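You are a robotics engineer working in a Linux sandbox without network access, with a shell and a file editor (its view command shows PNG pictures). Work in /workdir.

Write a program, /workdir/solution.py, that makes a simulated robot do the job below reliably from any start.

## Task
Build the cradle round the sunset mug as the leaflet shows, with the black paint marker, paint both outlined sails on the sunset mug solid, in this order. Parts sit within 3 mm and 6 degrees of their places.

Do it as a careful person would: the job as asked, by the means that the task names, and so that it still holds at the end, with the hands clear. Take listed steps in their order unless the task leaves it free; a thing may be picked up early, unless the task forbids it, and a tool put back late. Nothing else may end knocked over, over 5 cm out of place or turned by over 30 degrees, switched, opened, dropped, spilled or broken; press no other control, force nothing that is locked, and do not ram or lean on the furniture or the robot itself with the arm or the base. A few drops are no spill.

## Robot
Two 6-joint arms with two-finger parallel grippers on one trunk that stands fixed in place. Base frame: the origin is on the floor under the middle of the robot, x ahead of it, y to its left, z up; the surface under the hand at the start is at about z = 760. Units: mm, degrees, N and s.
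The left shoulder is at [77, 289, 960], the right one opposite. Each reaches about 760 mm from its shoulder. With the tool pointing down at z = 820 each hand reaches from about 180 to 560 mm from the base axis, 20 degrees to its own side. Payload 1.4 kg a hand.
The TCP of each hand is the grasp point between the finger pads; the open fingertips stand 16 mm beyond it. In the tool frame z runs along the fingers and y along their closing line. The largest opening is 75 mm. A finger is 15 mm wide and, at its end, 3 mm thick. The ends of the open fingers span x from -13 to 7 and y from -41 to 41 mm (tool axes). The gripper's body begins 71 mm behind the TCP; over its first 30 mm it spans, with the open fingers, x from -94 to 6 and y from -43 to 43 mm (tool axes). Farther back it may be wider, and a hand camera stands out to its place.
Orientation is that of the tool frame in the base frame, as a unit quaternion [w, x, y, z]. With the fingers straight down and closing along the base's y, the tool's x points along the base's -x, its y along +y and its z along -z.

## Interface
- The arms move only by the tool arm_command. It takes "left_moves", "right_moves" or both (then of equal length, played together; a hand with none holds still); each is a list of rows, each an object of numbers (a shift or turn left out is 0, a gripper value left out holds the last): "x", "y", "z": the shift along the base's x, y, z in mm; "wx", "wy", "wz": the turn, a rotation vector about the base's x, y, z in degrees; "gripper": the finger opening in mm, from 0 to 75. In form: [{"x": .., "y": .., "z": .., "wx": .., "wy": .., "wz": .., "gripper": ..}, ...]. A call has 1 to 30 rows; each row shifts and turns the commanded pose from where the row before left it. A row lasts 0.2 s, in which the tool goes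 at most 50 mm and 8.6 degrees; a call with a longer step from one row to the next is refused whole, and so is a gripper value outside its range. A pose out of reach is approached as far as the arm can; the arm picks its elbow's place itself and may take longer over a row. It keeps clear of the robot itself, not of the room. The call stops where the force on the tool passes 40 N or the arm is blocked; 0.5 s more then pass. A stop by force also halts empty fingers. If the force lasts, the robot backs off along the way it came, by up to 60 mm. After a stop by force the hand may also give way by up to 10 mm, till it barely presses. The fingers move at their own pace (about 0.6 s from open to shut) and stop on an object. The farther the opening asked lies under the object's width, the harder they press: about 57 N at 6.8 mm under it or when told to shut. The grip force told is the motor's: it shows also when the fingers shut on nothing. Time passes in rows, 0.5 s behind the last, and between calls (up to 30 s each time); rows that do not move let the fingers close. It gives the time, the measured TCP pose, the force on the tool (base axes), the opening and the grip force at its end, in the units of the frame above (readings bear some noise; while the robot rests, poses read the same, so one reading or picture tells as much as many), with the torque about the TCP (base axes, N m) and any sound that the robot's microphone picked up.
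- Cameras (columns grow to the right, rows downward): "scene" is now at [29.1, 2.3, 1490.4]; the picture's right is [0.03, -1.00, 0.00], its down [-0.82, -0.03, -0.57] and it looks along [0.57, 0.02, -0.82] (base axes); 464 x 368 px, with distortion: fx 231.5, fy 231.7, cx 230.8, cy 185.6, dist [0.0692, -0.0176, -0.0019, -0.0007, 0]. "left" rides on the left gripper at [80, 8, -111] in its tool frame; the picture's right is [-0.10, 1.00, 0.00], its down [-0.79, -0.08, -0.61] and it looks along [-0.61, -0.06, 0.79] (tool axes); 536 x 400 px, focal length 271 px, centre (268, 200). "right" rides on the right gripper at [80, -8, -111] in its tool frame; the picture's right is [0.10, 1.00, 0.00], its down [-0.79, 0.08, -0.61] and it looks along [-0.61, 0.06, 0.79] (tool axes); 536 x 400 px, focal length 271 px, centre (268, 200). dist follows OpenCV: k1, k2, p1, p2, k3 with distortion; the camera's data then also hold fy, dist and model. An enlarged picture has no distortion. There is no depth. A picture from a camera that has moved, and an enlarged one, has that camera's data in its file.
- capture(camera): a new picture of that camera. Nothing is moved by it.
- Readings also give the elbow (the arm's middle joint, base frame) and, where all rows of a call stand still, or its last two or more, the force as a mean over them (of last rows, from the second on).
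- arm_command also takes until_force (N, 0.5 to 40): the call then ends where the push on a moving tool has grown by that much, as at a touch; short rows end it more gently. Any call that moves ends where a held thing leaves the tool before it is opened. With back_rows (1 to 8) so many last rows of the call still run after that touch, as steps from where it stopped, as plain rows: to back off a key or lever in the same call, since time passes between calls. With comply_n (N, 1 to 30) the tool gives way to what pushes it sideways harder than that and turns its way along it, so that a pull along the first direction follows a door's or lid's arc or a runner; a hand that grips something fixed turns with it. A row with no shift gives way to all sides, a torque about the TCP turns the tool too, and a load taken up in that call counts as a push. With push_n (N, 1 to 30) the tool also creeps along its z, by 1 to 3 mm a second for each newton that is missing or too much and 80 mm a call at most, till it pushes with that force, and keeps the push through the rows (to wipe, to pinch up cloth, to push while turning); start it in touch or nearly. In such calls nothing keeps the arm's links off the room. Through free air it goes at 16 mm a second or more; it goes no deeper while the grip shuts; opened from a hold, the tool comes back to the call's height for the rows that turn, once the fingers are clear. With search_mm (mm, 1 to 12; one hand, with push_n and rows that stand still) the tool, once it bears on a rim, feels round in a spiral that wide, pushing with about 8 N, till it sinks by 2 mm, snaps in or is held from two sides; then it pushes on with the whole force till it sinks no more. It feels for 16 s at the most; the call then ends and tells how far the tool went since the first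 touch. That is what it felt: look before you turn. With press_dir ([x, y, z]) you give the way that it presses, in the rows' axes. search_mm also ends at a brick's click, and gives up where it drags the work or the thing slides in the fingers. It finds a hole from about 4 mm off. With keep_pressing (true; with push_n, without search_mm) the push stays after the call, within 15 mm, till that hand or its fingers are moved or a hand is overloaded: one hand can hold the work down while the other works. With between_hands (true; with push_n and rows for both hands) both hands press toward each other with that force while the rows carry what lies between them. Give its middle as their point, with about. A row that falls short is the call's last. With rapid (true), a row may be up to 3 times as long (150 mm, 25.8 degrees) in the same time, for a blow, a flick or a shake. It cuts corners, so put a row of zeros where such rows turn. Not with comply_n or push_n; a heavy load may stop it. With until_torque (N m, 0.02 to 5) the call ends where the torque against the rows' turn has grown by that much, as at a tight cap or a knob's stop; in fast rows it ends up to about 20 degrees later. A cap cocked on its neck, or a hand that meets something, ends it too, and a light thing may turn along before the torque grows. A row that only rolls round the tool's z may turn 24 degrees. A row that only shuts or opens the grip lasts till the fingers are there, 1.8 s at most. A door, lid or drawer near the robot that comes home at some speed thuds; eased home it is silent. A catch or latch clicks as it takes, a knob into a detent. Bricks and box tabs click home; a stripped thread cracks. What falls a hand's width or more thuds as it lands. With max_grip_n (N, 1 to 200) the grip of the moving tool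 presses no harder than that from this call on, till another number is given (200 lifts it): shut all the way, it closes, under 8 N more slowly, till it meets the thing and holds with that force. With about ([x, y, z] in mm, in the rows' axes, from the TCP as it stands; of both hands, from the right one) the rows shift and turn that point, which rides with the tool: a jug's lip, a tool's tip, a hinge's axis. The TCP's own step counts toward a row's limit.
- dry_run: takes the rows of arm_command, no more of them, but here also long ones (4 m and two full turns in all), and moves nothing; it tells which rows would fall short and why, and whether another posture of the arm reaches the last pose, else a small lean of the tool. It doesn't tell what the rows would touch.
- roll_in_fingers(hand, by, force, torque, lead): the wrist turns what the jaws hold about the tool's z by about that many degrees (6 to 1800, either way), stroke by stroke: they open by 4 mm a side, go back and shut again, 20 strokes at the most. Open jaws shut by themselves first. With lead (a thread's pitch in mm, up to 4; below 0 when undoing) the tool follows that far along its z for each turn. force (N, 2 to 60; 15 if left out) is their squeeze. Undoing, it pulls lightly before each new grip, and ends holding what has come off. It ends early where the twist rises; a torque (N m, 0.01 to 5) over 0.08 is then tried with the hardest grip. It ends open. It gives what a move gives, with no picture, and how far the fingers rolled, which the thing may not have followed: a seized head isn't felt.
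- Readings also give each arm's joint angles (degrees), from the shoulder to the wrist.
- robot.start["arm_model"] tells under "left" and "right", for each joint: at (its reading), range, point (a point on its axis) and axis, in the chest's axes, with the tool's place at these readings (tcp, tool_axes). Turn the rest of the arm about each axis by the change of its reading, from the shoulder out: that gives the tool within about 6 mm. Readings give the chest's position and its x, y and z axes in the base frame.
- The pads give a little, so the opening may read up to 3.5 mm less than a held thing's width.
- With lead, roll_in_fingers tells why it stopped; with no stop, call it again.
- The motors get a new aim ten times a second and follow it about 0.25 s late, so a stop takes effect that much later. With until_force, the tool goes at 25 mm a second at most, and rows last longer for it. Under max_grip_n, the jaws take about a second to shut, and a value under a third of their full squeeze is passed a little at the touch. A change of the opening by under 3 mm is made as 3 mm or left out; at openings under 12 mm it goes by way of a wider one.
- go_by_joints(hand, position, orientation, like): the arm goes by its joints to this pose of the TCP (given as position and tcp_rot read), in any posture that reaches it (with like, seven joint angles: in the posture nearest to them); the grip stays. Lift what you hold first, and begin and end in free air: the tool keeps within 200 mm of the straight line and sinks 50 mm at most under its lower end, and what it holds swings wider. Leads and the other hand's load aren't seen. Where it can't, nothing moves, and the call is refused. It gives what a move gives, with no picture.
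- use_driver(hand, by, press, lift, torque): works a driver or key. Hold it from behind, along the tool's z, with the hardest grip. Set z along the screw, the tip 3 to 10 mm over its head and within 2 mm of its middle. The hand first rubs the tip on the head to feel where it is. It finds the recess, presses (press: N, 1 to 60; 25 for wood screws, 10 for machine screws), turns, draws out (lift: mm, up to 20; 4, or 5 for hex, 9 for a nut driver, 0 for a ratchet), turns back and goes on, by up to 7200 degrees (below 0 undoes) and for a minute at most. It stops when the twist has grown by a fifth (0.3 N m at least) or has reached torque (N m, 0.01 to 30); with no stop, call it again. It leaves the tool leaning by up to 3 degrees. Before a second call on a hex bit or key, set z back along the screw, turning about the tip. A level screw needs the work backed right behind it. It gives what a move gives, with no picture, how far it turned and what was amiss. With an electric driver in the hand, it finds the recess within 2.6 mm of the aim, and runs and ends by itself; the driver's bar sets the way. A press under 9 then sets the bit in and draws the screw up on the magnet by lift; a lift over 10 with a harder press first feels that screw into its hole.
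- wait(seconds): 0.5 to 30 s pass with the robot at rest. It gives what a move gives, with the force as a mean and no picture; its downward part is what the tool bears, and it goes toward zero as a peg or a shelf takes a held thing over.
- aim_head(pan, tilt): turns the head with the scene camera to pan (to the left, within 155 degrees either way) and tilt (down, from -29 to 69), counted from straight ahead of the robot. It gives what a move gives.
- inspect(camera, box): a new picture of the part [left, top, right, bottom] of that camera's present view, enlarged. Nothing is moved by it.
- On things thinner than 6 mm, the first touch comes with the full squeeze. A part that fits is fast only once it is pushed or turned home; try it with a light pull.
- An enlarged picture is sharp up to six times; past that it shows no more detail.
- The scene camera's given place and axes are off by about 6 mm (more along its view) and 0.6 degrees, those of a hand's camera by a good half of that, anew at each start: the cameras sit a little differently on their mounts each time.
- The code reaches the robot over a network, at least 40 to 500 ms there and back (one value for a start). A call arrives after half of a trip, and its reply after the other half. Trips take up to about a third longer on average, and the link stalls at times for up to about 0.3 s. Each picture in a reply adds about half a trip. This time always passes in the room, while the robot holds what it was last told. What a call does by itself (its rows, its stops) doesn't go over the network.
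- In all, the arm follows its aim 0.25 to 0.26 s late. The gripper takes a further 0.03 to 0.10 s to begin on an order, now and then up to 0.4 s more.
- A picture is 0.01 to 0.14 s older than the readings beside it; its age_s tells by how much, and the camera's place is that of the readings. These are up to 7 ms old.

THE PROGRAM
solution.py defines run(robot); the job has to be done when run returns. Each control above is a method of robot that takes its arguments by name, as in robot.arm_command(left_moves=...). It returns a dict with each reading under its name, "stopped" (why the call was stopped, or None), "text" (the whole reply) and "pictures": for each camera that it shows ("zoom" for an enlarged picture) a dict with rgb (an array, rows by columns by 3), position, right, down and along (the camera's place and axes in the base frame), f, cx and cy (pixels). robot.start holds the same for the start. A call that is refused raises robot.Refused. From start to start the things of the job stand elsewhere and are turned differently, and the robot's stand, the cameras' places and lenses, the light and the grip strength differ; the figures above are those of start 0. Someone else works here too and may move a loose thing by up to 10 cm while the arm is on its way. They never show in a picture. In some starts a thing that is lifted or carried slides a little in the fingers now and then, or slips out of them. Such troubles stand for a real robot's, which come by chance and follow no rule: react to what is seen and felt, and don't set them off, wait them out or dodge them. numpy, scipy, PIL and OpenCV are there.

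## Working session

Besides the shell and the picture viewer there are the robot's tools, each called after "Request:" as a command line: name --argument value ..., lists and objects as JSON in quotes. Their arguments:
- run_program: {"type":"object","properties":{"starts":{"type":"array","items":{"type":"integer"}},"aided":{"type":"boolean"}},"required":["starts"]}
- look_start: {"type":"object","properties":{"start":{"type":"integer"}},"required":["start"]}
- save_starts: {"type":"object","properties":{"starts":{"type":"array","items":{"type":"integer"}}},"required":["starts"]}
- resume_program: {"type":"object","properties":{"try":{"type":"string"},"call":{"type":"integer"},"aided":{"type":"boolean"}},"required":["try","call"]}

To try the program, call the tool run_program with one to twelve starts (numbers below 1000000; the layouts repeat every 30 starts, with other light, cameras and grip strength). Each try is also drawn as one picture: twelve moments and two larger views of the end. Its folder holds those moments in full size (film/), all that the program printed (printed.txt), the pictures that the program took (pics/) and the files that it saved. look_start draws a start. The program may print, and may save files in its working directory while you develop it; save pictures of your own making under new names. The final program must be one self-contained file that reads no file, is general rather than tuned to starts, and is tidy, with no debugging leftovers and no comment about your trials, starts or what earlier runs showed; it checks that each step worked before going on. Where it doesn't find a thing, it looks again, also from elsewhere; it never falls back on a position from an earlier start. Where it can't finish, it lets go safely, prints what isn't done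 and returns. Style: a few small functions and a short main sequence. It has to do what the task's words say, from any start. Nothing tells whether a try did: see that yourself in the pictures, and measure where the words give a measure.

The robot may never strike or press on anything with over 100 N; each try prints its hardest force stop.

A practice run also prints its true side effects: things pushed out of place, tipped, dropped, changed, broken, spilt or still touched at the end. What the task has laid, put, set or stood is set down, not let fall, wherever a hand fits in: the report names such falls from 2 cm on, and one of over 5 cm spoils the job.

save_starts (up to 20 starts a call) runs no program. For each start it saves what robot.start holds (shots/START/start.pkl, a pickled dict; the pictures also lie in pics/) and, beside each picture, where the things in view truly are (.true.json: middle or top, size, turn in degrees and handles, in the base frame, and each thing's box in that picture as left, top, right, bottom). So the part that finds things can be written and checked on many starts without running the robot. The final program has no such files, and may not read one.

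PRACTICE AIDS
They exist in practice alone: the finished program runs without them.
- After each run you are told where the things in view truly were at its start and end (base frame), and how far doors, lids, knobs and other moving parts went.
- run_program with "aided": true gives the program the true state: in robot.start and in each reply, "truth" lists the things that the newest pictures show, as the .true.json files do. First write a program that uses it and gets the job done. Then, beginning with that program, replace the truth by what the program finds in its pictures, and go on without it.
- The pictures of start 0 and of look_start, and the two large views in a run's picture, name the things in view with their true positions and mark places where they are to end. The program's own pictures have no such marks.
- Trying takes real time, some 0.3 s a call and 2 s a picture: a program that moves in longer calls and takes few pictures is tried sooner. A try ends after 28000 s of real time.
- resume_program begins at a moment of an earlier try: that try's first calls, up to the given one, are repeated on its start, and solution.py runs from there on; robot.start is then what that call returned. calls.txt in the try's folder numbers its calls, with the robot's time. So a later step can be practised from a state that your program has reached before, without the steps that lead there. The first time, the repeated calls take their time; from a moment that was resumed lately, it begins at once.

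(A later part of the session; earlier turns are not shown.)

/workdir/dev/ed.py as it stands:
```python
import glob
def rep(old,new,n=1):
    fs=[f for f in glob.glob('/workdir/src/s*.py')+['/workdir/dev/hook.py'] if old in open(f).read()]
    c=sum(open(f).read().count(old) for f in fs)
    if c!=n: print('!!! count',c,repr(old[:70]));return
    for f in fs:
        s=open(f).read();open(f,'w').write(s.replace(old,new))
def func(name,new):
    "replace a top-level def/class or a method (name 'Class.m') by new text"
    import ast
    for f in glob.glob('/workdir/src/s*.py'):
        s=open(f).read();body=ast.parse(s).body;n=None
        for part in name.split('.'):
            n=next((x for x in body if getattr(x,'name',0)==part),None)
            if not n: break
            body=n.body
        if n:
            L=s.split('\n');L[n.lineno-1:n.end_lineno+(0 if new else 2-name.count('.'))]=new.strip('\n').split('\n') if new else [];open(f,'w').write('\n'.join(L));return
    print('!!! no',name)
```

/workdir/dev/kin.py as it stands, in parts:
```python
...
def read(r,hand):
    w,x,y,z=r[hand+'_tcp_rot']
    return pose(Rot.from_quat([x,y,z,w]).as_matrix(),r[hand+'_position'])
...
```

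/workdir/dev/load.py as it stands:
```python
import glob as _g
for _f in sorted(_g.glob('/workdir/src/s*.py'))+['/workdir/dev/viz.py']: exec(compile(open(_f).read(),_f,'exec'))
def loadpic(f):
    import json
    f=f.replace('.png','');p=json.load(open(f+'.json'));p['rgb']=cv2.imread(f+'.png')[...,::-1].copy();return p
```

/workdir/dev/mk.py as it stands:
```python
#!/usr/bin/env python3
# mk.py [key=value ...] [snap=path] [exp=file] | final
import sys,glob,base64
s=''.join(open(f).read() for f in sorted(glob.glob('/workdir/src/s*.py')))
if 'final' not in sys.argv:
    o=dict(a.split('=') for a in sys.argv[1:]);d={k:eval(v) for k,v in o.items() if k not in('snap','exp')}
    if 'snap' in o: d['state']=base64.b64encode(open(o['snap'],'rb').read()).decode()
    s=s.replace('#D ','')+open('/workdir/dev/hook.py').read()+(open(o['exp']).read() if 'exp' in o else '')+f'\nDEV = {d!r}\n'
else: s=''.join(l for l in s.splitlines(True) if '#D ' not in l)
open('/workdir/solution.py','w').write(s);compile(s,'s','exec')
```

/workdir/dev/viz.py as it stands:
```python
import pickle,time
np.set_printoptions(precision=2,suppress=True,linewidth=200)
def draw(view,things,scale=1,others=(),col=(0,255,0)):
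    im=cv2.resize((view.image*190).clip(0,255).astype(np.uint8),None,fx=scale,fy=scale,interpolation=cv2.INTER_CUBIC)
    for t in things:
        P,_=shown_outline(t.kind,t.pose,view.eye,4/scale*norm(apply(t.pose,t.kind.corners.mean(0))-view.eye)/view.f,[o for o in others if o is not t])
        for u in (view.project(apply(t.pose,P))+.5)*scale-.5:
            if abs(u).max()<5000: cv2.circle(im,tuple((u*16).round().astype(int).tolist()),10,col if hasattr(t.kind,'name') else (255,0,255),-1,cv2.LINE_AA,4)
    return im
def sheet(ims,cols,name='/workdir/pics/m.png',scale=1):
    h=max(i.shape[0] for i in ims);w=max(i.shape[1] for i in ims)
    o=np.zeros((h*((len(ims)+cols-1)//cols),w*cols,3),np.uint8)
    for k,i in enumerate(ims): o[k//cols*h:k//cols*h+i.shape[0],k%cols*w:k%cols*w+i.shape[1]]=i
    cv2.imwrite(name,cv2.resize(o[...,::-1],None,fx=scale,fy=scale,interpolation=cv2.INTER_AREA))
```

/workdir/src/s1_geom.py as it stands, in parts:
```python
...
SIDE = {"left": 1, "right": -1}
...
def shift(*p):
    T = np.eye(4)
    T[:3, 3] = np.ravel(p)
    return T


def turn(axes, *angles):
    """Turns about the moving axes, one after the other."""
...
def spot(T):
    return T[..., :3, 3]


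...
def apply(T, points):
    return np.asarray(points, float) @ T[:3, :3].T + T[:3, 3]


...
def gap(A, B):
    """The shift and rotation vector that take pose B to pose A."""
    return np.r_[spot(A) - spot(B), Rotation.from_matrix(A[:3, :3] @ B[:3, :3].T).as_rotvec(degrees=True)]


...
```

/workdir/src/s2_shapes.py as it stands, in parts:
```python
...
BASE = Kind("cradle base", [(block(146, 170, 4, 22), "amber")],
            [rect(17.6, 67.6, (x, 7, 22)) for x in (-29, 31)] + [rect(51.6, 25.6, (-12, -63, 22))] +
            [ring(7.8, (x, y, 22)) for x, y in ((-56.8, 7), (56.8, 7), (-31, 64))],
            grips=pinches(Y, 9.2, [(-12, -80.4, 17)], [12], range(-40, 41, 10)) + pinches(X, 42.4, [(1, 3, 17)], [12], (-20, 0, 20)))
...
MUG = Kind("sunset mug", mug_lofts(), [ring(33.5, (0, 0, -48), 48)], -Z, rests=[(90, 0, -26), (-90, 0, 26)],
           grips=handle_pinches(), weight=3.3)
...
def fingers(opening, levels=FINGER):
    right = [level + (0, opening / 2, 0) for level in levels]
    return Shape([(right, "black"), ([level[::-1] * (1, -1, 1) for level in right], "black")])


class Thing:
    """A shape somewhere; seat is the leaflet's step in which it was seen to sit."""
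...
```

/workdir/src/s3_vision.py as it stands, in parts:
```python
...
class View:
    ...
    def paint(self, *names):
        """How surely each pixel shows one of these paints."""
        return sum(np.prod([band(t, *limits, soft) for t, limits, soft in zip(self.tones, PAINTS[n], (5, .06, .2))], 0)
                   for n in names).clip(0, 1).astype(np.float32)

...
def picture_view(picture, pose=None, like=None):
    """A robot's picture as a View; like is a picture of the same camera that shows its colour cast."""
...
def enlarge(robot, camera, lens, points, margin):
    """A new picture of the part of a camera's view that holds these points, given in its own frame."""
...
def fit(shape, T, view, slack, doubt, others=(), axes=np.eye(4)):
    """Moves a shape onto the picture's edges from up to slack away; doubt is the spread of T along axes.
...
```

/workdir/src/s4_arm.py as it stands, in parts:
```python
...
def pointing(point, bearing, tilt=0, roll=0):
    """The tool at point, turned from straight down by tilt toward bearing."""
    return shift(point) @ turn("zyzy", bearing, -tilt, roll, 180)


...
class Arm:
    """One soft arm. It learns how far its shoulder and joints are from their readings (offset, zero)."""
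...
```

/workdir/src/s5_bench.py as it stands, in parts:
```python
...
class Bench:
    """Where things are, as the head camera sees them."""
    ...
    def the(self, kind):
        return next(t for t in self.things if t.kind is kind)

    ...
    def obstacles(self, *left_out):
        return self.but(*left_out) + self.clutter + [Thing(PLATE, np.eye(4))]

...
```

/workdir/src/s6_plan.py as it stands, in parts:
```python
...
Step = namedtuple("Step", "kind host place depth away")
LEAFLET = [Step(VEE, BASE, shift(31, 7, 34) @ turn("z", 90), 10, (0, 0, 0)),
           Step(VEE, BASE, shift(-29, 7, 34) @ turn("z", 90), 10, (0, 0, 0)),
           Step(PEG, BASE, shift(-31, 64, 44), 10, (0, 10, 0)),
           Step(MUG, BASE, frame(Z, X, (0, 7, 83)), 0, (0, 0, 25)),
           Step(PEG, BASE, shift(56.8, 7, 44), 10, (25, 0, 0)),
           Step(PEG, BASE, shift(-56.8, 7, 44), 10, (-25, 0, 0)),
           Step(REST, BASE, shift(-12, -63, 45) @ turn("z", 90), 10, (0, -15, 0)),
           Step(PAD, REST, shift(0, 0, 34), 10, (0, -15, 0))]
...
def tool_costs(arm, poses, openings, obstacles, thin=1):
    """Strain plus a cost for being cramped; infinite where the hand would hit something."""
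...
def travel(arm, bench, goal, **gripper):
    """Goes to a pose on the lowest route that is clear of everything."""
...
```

View /workdir/pics/m.png

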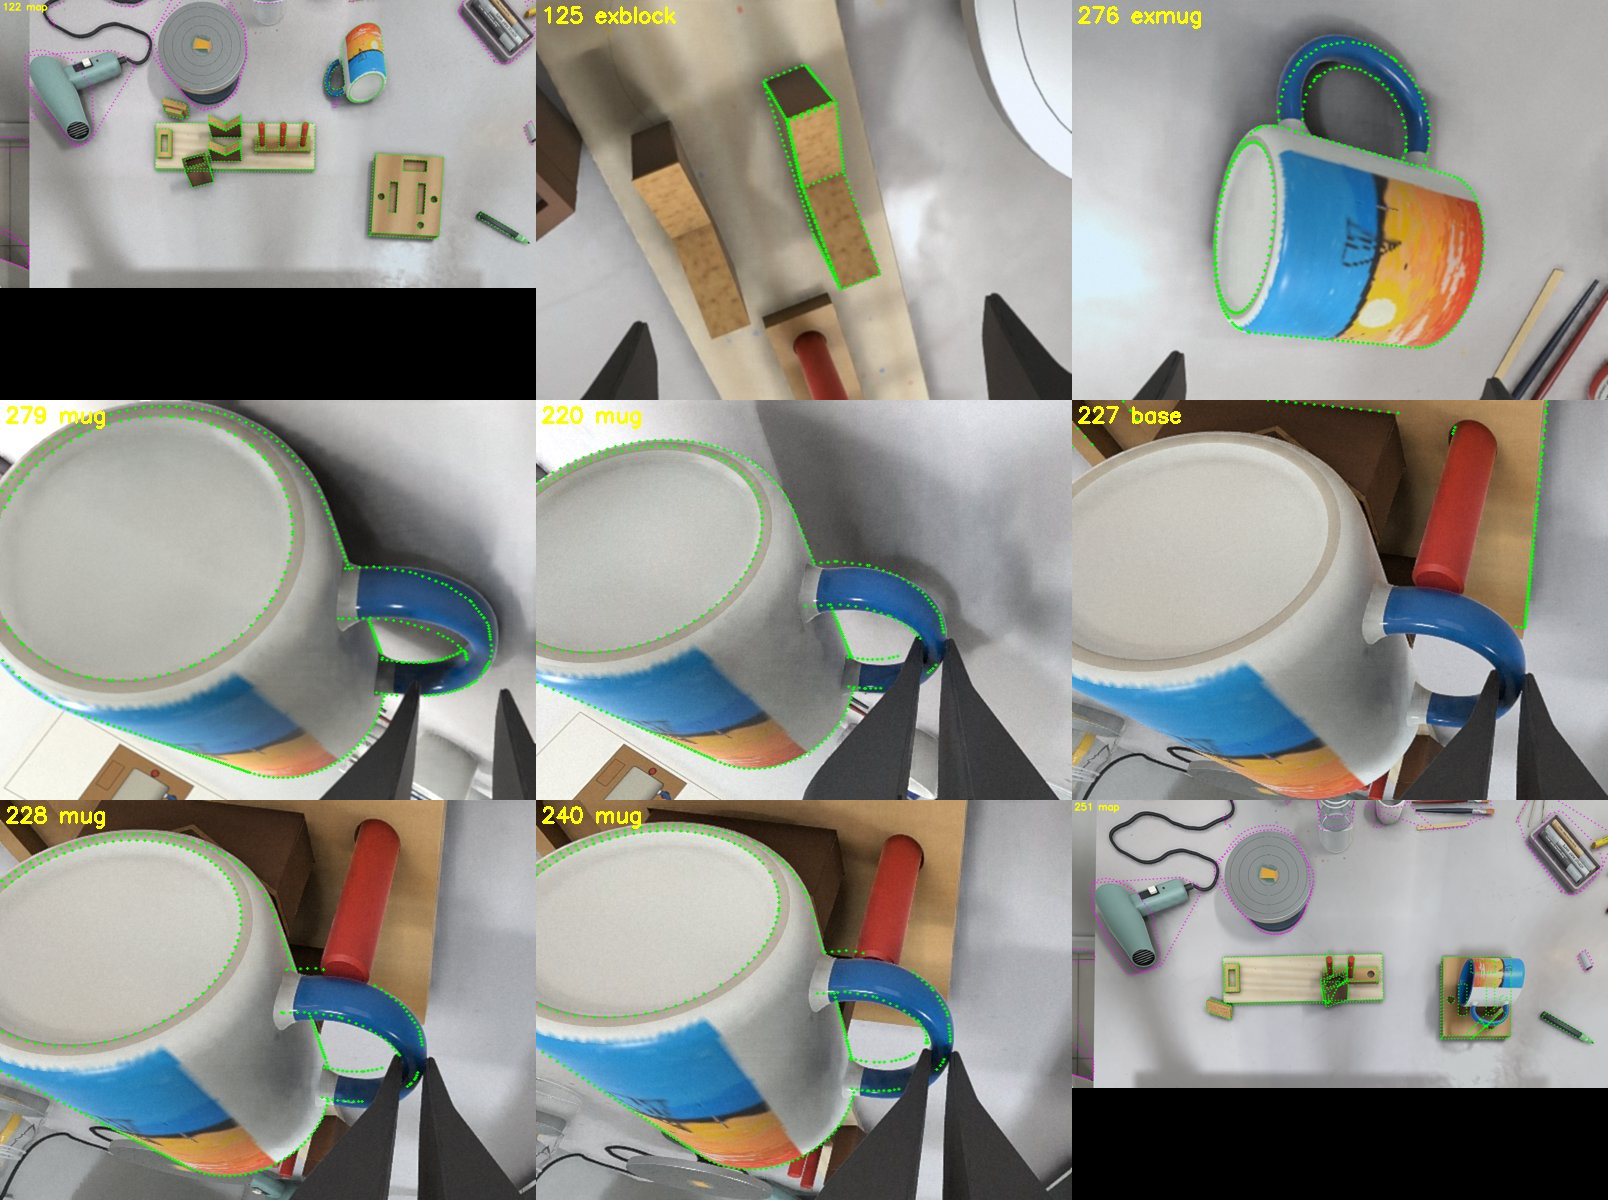

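```bash
cd /workdir && ls -la runs/024_start1/snap03*; grep -nE "^ *31[6-9]|^ *32[0-2]" runs/024_start1/calls.txt | cut -c1-100; cat > dev/x_mug.py <<'E'
def experiment(robot):
    arms, bench = [Arm(robot, side) for side in SIDE], Bench(robot)
    arm, base = arms[1], bench.the(BASE); out = []
    mug = bench.the(MUG); mug.pose, mug.lost = base.pose @ LEAFLET[3].place, False
    p = spot(mug.pose)
    for tilt, lean, roll, back, far in [(0,0,0,0,110),(-15,0,0,-10,100),(25,0,0,30,110),(45,0,0,20,90),(0,0,80,20,110),(0,0,-80,20,110),(10,30,70,30,110),(10,-30,-70,30,110),(10,-30,70,30,110),(10,30,-70,30,110),(20,20,40,30,100),(20,-20,-40,30,100),(-10,0,0,0,65)]:
        T = pointing(p, 0, tilt) @ turn('xz', lean, roll) @ shift(back, 0, -far)
        if not np.isfinite(tool_costs(arm, T[None], 75, bench.obstacles())[0]): print('skip', tilt, lean, roll); continue
        travel(arm, bench, T, gripper=75)
        cam = arm.pose @ arm.camera
        pics = [enlarge(robot, 'right', arm.lens, apply(inv(cam), c), m) for c, m in ((np.vstack([base.corners, mug.corners]), 10), (mug.corners, 10), ((p + 41 * Z)[None], 25))]
        out.append((arm.pose, cam, pics))
    pickle.dump((out, base.pose, arm.lens), open('mug.pkl', 'wb'))
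E
dev/mk.py exp=dev/x_mug.py snap=$(ls runs/024_start1/snap03??.pkl | tail -1)
```

```text
-rw-r--r-- 1 agent agent 19977 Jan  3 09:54 runs/024_start1/snap0320.pkl
-rw-r--r-- 1 agent agent 19985 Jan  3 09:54 runs/024_start1/snap0329e.pkl
316:316 643.9 s inspect
317:317 644.1 s inspect
318:318 646.1 s arm_command
319:319 652.7 s arm_command
320:320 653.9 s arm_command
321:321 654.1 s capture
322:322 654.2 s inspect
```

Request:
resume_program --try "024_start1" --call 320

```text
start 1: the program ran to its end; ended at 734 s after 54 calls; force stops 0; side effects: none; picture: runs/025_start1/film.png
truly, at the start (base frame, mm): vee block middle [471.0, 106.0, 792.0], turned -91.0 degrees; vee block middle [523.0, 106.0, 792.0], turned -91.0 degrees; stop peg middle [496.0, 28.0, 802.0], turned -91.0 degrees; stop peg middle [496.0, -16.0, 802.0], turned -91.0 degrees; stop peg middle [496.0, -60.0, 802.0], turned -91.0 degrees; hand rest middle [429.0, 163.0, 793.0], turned 14.0 degrees; cork pad middle [574.0, 219.0, 773.0], turned -15.0 degrees; sunset mug middle [640.0, -165.0, 792.0], turned -83.0 degrees; black paint marker middle [527.0, -244.0, 766.0], turned 139.0 degrees; hair dryer middle [603.0, 405.0, 789.0], turned -152.0 degrees; cradle base middle [625.0, -355.0, 771.0], turned -90.0 degrees; small ware board middle [497.0, 88.0, 770.0], turned -91.0 degrees; hair dryer switch middle [648.0, 396.0, 805.0], slid to -0.0 (shut 0.0, open 16.0)
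truly, at the end (base frame, mm): vee block middle [375.0, -315.0, 795.0], turned 177.0 degrees; vee block middle [378.0, -254.0, 795.0], turned -3.0 degrees; stop peg middle [497.0, 28.0, 802.0], turned -90.0 degrees; stop peg middle [496.0, -16.0, 802.0], turned -90.0 degrees; stop peg middle [318.0, -313.0, 805.0], turned -52.0 degrees; hand rest middle [429.0, 163.0, 793.0], turned 14.0 degrees; cork pad middle [574.0, 219.0, 773.0], turned -15.0 degrees; sunset mug middle [355.0, -289.0, 844.0], turned -3.0 degrees; black paint marker middle [318.0, -501.0, 766.0], turned -30.0 degrees; cradle base middle [383.0, -286.0, 771.0], turned -3.0 degrees; cap of the black marker middle [528.0, -563.0, 766.0], turned -69.0 degrees; small ware board middle [497.0, 88.0, 770.0], turned -90.0 degrees
truly, parts that move: hair dryer switch slides from 0 (shut) to 16 (open) mm: -0 at the start, -0 to -0 on the way, -0 at the end; wheel head turns from 0 (shut) to 360 (open) degrees: -0 at the start, -0 to -0 on the way, -0 at the end
skip -15 0 0
clock 733.4 calls 374
```

```bash
cd /workdir/dev && python3 - <<'E'
from ed import *
rep("7, 34) @ turn(\"z\", 90), 10,","7, 35) @ turn(\"z\", 90), 9,",2)
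rep(", 44), 10,",", 45), 9,",3)
rep("(0, 7, 83)","(0, 7, 84)")
rep("-63, 45) @ turn(\"z\", 90), 10,","-63, 46) @ turn(\"z\", 90), 9,")
E
cat > t20.py <<'E'
exec(open('load.py').read())
out,B,lens=pickle.load(open('../runs/025_start1/mug.pkl','rb'));ims=[];D=[]
for pose,cam,pics in out:
    parts=[Thing(s.kind,B@s.place) for s in LEAFLET[:4]];hid=[Thing(fingers(75),pose)]
    v=picture_view(pics[0],cam,lens);P,h=fit(BASE,B,v,5,(3,3,3,1,1,1),parts+hid);P,h=fit(BASE,P,v,2,(3,3,3,1,1,1),parts+hid)
    cam=B@inv(P)@cam;v=picture_view(pics[1],cam,lens)
    M,hm=fit(MUG,parts[3].pose,v,4,(3,3,3,3,3,3),parts[:3]+hid)
    print(gap(P,B),h.mean().round(2),'|',gap(inv(B)@M,LEAFLET[3].place),hm.mean().round(2))
    ims.append(draw(v,[Thing(MUG,M)]));D.append((cam,M))
pickle.dump(D,open('/tmp/mugD.pkl','wb'))
sheet([ims[k] for k in (0,2,3,4,5,6,9,10,11)],3)
E
python3 t20.py
```

```text
[ 1.76  4.5  -1.24  0.67  1.29 -0.34] 0.88 | [-3.34 -0.77 -1.53 -2.25  4.39 -1.08] 0.4
[-2.59  4.9  -2.08  1.16  0.97 -0.44] 0.62 | [-1.37  0.12 -0.13  1.89  0.81 -1.45] 0.17
[ 6.41  5.58 -1.92  1.62  0.96 -0.3 ] 0.89 | [-0.62  1.94  1.25  0.37 -3.45  1.03] 0.31
[ 4.04 -5.17 -2.61  0.49  0.27 -0.3 ] 0.37 | [ 0.32 -0.82 -4.03  0.7  -4.98 -0.04] 0.53
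[ 3.66  2.19 -1.57  1.02  1.09 -0.22] 0.86 | [-3.23  0.06 -0.58  1.89  3.24  0.22] 0.66
[ 2.08 -2.62 -6.32 -2.12 -1.29  1.1 ] 0.54 | [-2.9  -0.64  0.3   1.45 -1.04 -3.9 ] 0.18
[ 1.37  4.3  -3.69  0.69  1.98  0.08] 0.77 | [-4.56  0.19  0.64  0.35  1.35 -0.76] 0.64
[ 1.99 -3.21 -5.96  0.81 -0.66  0.06] 0.57 | [ 0.18 -2.25 -4.53 -2.36 -0.96 -2.78] 0.3
[4.96 2.75 0.22 0.82 0.78 0.03] 0.9 | [-3.45  0.07  0.06 -6.67  3.09 -0.52] 0.44
[ 0.62  3.02  3.23  1.37 -0.32  0.05] 0.35 | [-0.15 -3.99 -2.36  1.24 -0.3  -0.31] 0.56
[ 4.61  5.11 -4.56  1.37  1.11 -0.02] 0.73 | [-4.1  -0.36  0.65  0.99  1.05 -1.12] 0.61
[ 1.11  4.31 -0.59  0.57  1.63 -0.26] 0.93 | [-3.28 -0.22 -3.02  1.3  -0.41 -0.21] 0.47
```

View /workdir/pics/m.png

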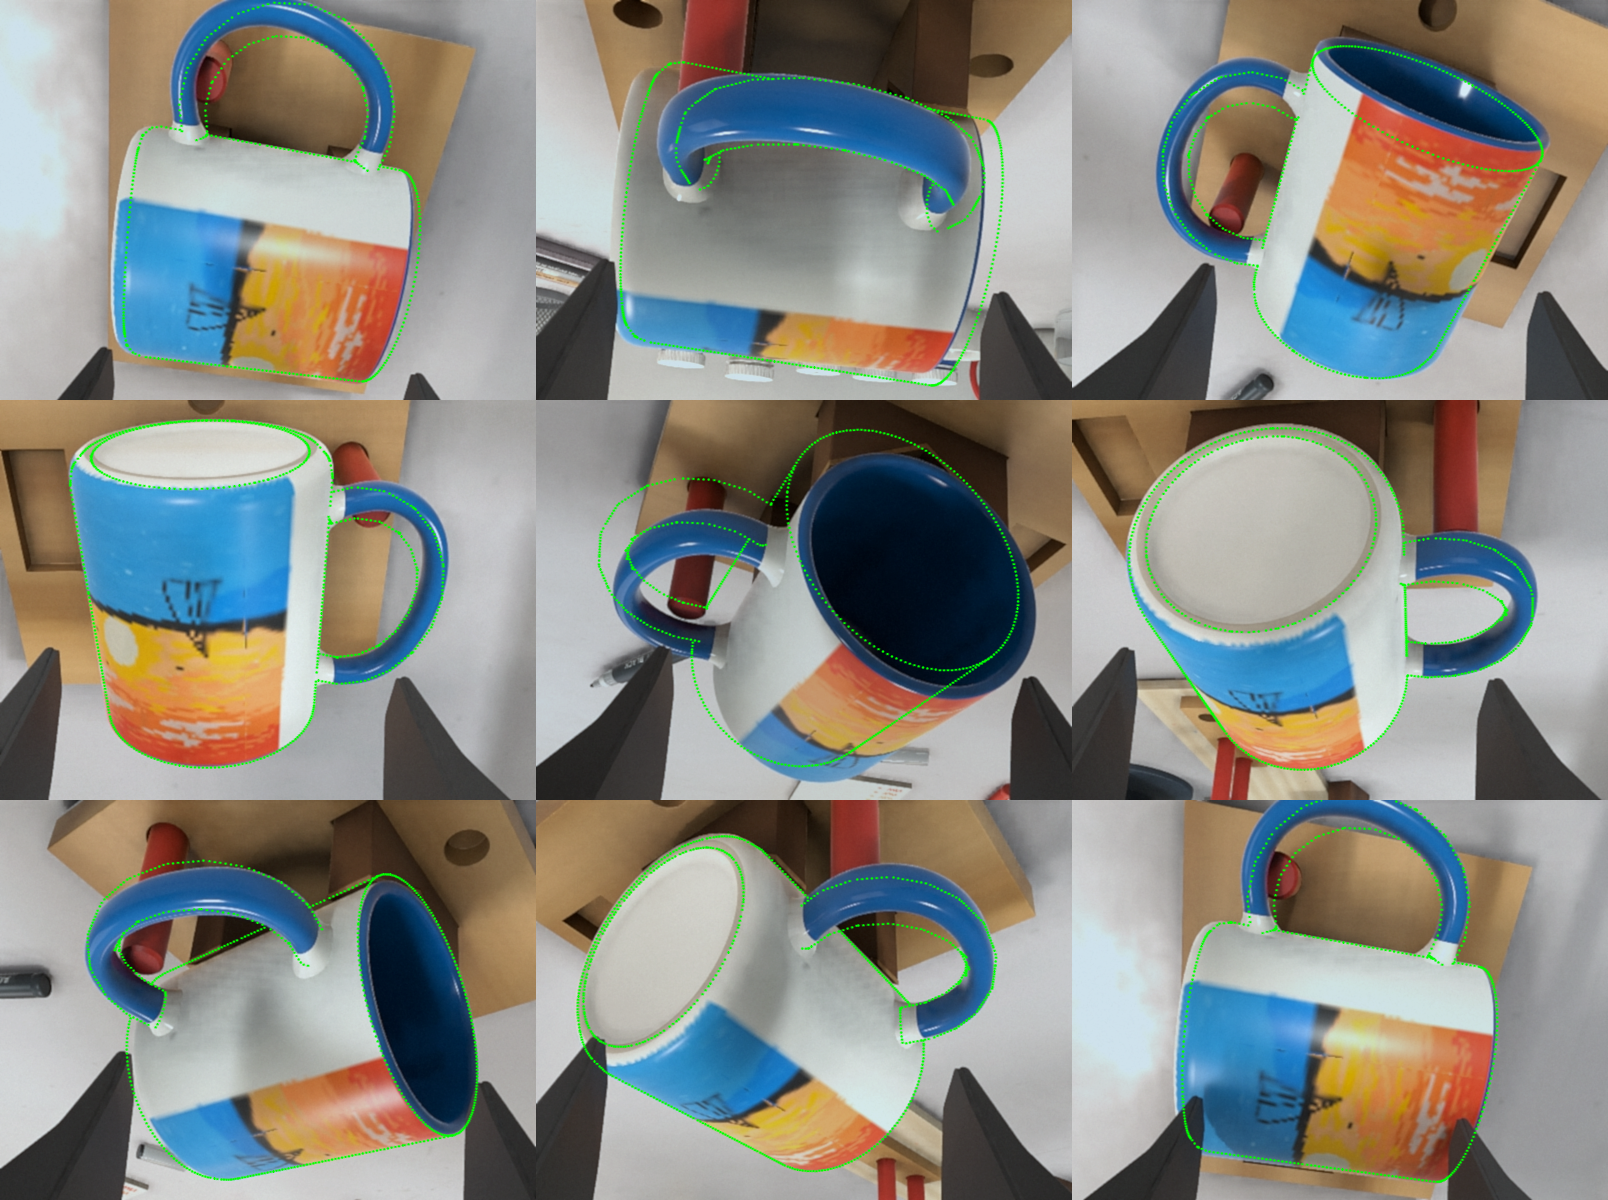

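```bash
cd /workdir/dev && cat >> viz.py <<'E'
PC=dict(pale=(255,255,170),amber=(230,160,40),brown=(120,60,20),red=(255,0,0),sunset=(255,0,200),blue=(0,80,255),black=(60,60,60),white=(255,255,255))
def labels(v):
    L=np.dstack([v.paint(p) for p in PC]+[np.full(v.image.shape[:2],.4)]);return np.array(list(PC.values())+[(0,200,0)],np.uint8)[L.argmax(2)]
def snap(f):
    import io,zlib
    d=dict(globals());d.update({f'step{k}':s for k,s in enumerate(LEAFLET)});d['robot']=None
    class U(pickle.Unpickler):
        def persistent_load(s,k): return d[k]
    return U(io.BytesIO(zlib.decompress(open(f,'rb').read()))).load()
def picat(run,n):
    import glob
    return loadpic(glob.glob(f'/workdir/runs/{run}/pics/{n:03d}_*.png')[0])
E
ls ../runs/024_start1/pics | sed -n 1,16p | tr '\n' ' '; cat > t21.py <<'E'
exec(open('load.py').read())
out,B,lens=pickle.load(open('../runs/025_start1/mug.pkl','rb'));ims=[]
V=[picture_view(out[k][2][1],None,lens) for k in (0,2,9)]
for run,n,side in (('024_start1',125,'left'),('024_start0',227,'right'),('023_start0',170,'right')):
    V.append(picture_view(picat(run,n),None,loadpic(f'../runs/{run}/pics/000_{side}.png')))
sheet([draw(v,[]) for v in V[:3]]+[labels(v) for v in V[:3]]+[draw(v,[]) for v in V[3:]]+[labels(v) for v in V[3:]],6,scale=.55)
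E
python3 t21.py
```

```text
000_left.json 000_left.png 000_right.json 000_right.png 000_scene.json 000_scene.png 005_scene.json 005_scene.png 006_zoom.json 006_zoom.png 007_zoom.json 007_zoom.png 008_zoom.json 008_zoom.png 009_zoom.json 009_zoom.png Traceback (most recent call last):
  File "/workdir/dev/t21.py", line 5, in <module>
    V.append(picture_view(picat(run,n),None,loadpic(f'../runs/{run}/pics/000_{side}.png')))
                          ~~~~~^^^^^^^
  File "/workdir/dev/viz.py", line 26, in picat
    return loadpic(glob.glob(f'/workdir/runs/{run}/pics/{n:03d}_*.png')[0])
                   ~~~~~~~~~~~~~~~~~~~~~~~~~~~~~~~~~~~~~~~~~~~~~~~~~~~~^^^
IndexError: list index out of range
```

View /workdir/pics/m.png

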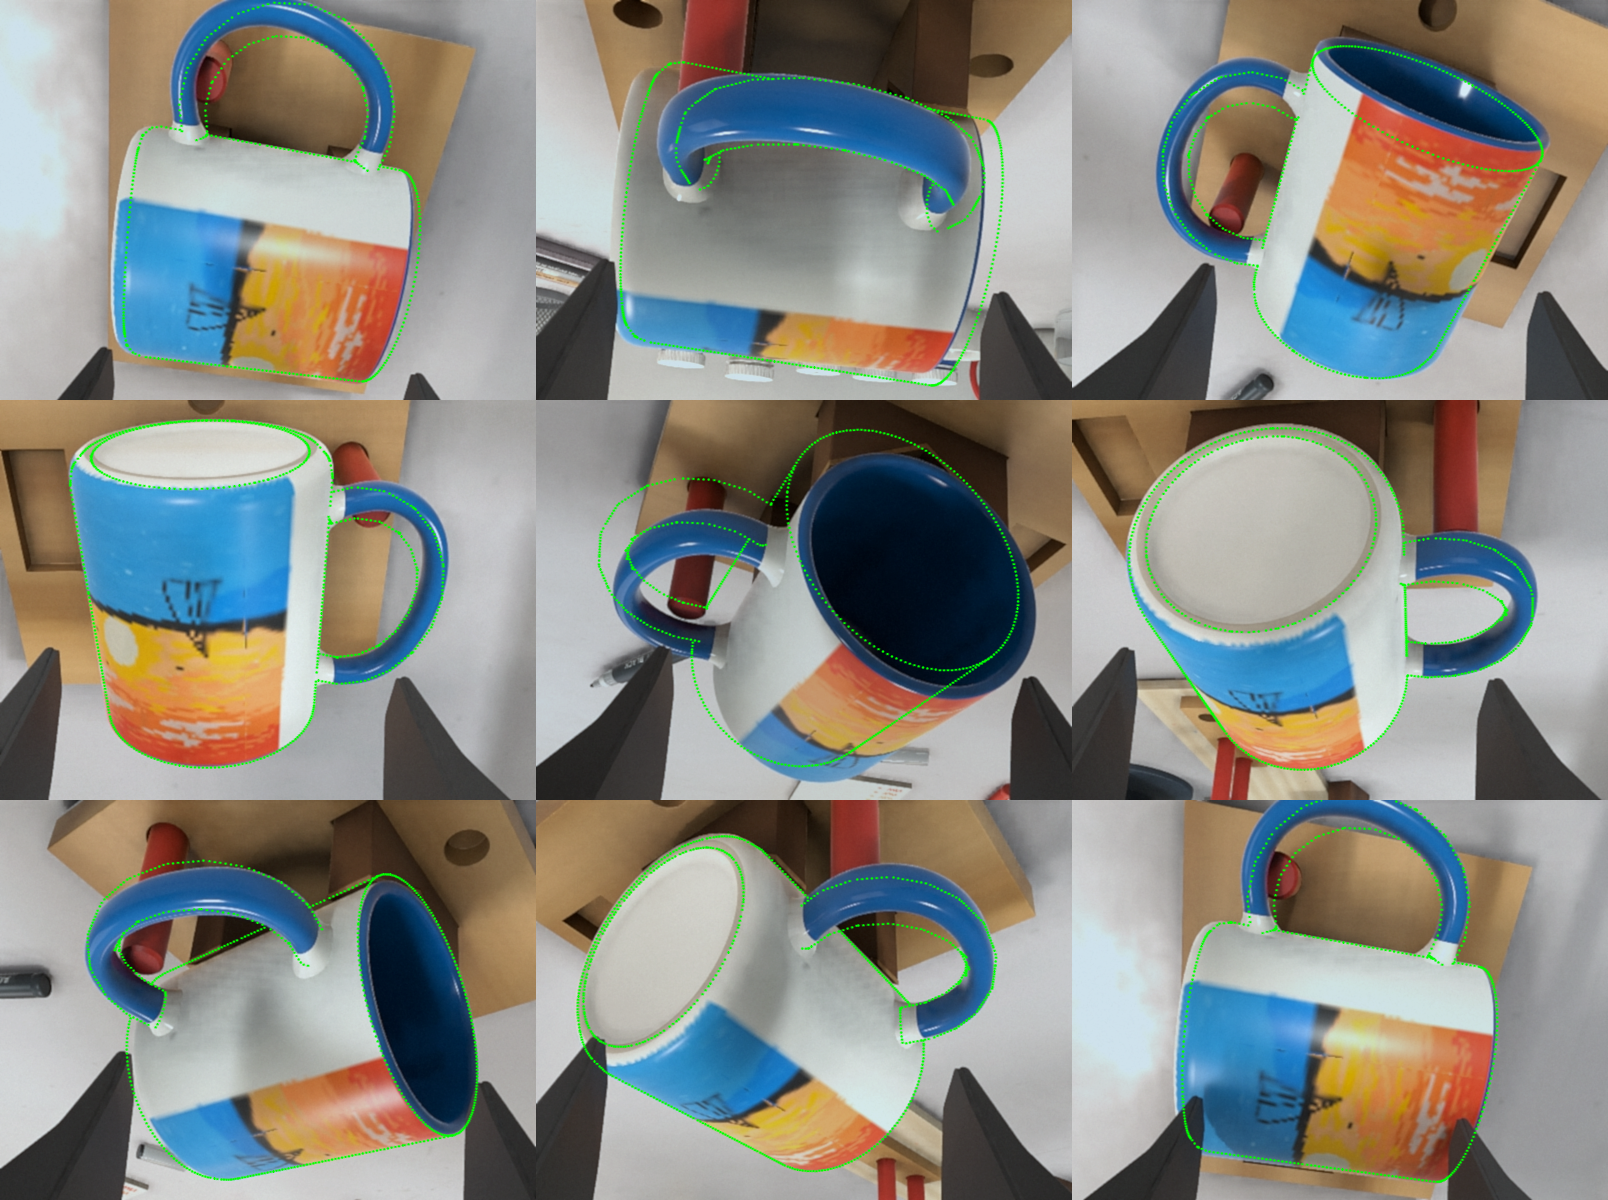

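```bash
cd /workdir/dev && sed -i 's/{n:03d}_\*/{n+1:03d}_*/' viz.py && python3 t21.py && echo ok
```

```text
Traceback (most recent call last):
  File "/workdir/dev/t21.py", line 5, in <module>
    V.append(picture_view(picat(run,n),None,loadpic(f'../runs/{run}/pics/000_{side}.png')))
                          ~~~~~^^^^^^^
  File "/workdir/dev/viz.py", line 26, in picat
    return loadpic(glob.glob(f'/workdir/runs/{run}/pics/{n+1:03d}_*.png')[0])
                   ~~~~~~~~~~~~~~~~~~~~~~~~~~~~~~~~~~~~~~~~~~~~~~~~~~~~~~^^^
IndexError: list index out of range
```

```bash
cd /workdir/runs; ls 024_start1/pics/*.png | wc -l;  ls 024_start1/pics | tail -4;  ls 024_start0/pics | tail -2; du -sh 024_start1 .; df -h . | tail -1
```

```text
159
369_zoom.json
369_zoom.png
372_zoom.json
372_zoom.png
299_zoom.json
299_zoom.png
50M	024_start1
720M	.
/dev/vda        252G  2.3G   79G   3% /
```

```bash
cd /workdir/dev && cat >> viz.py <<'E'
def picat(run,n):
    import glob
    d=f'/workdir/runs/{run}';C=[int(l.split()[0]) for l in open(d+'/calls.txt') if l.split()[-1] in('inspect','capture')]
    F=sorted(glob.glob(d+'/pics/*.png'),key=lambda f:int(f.split('/')[-1].split('_')[0]))
    return loadpic(F[C.index(n)-len(C)])
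E
python3 t21.py && echo ok
```

```text
ok
```

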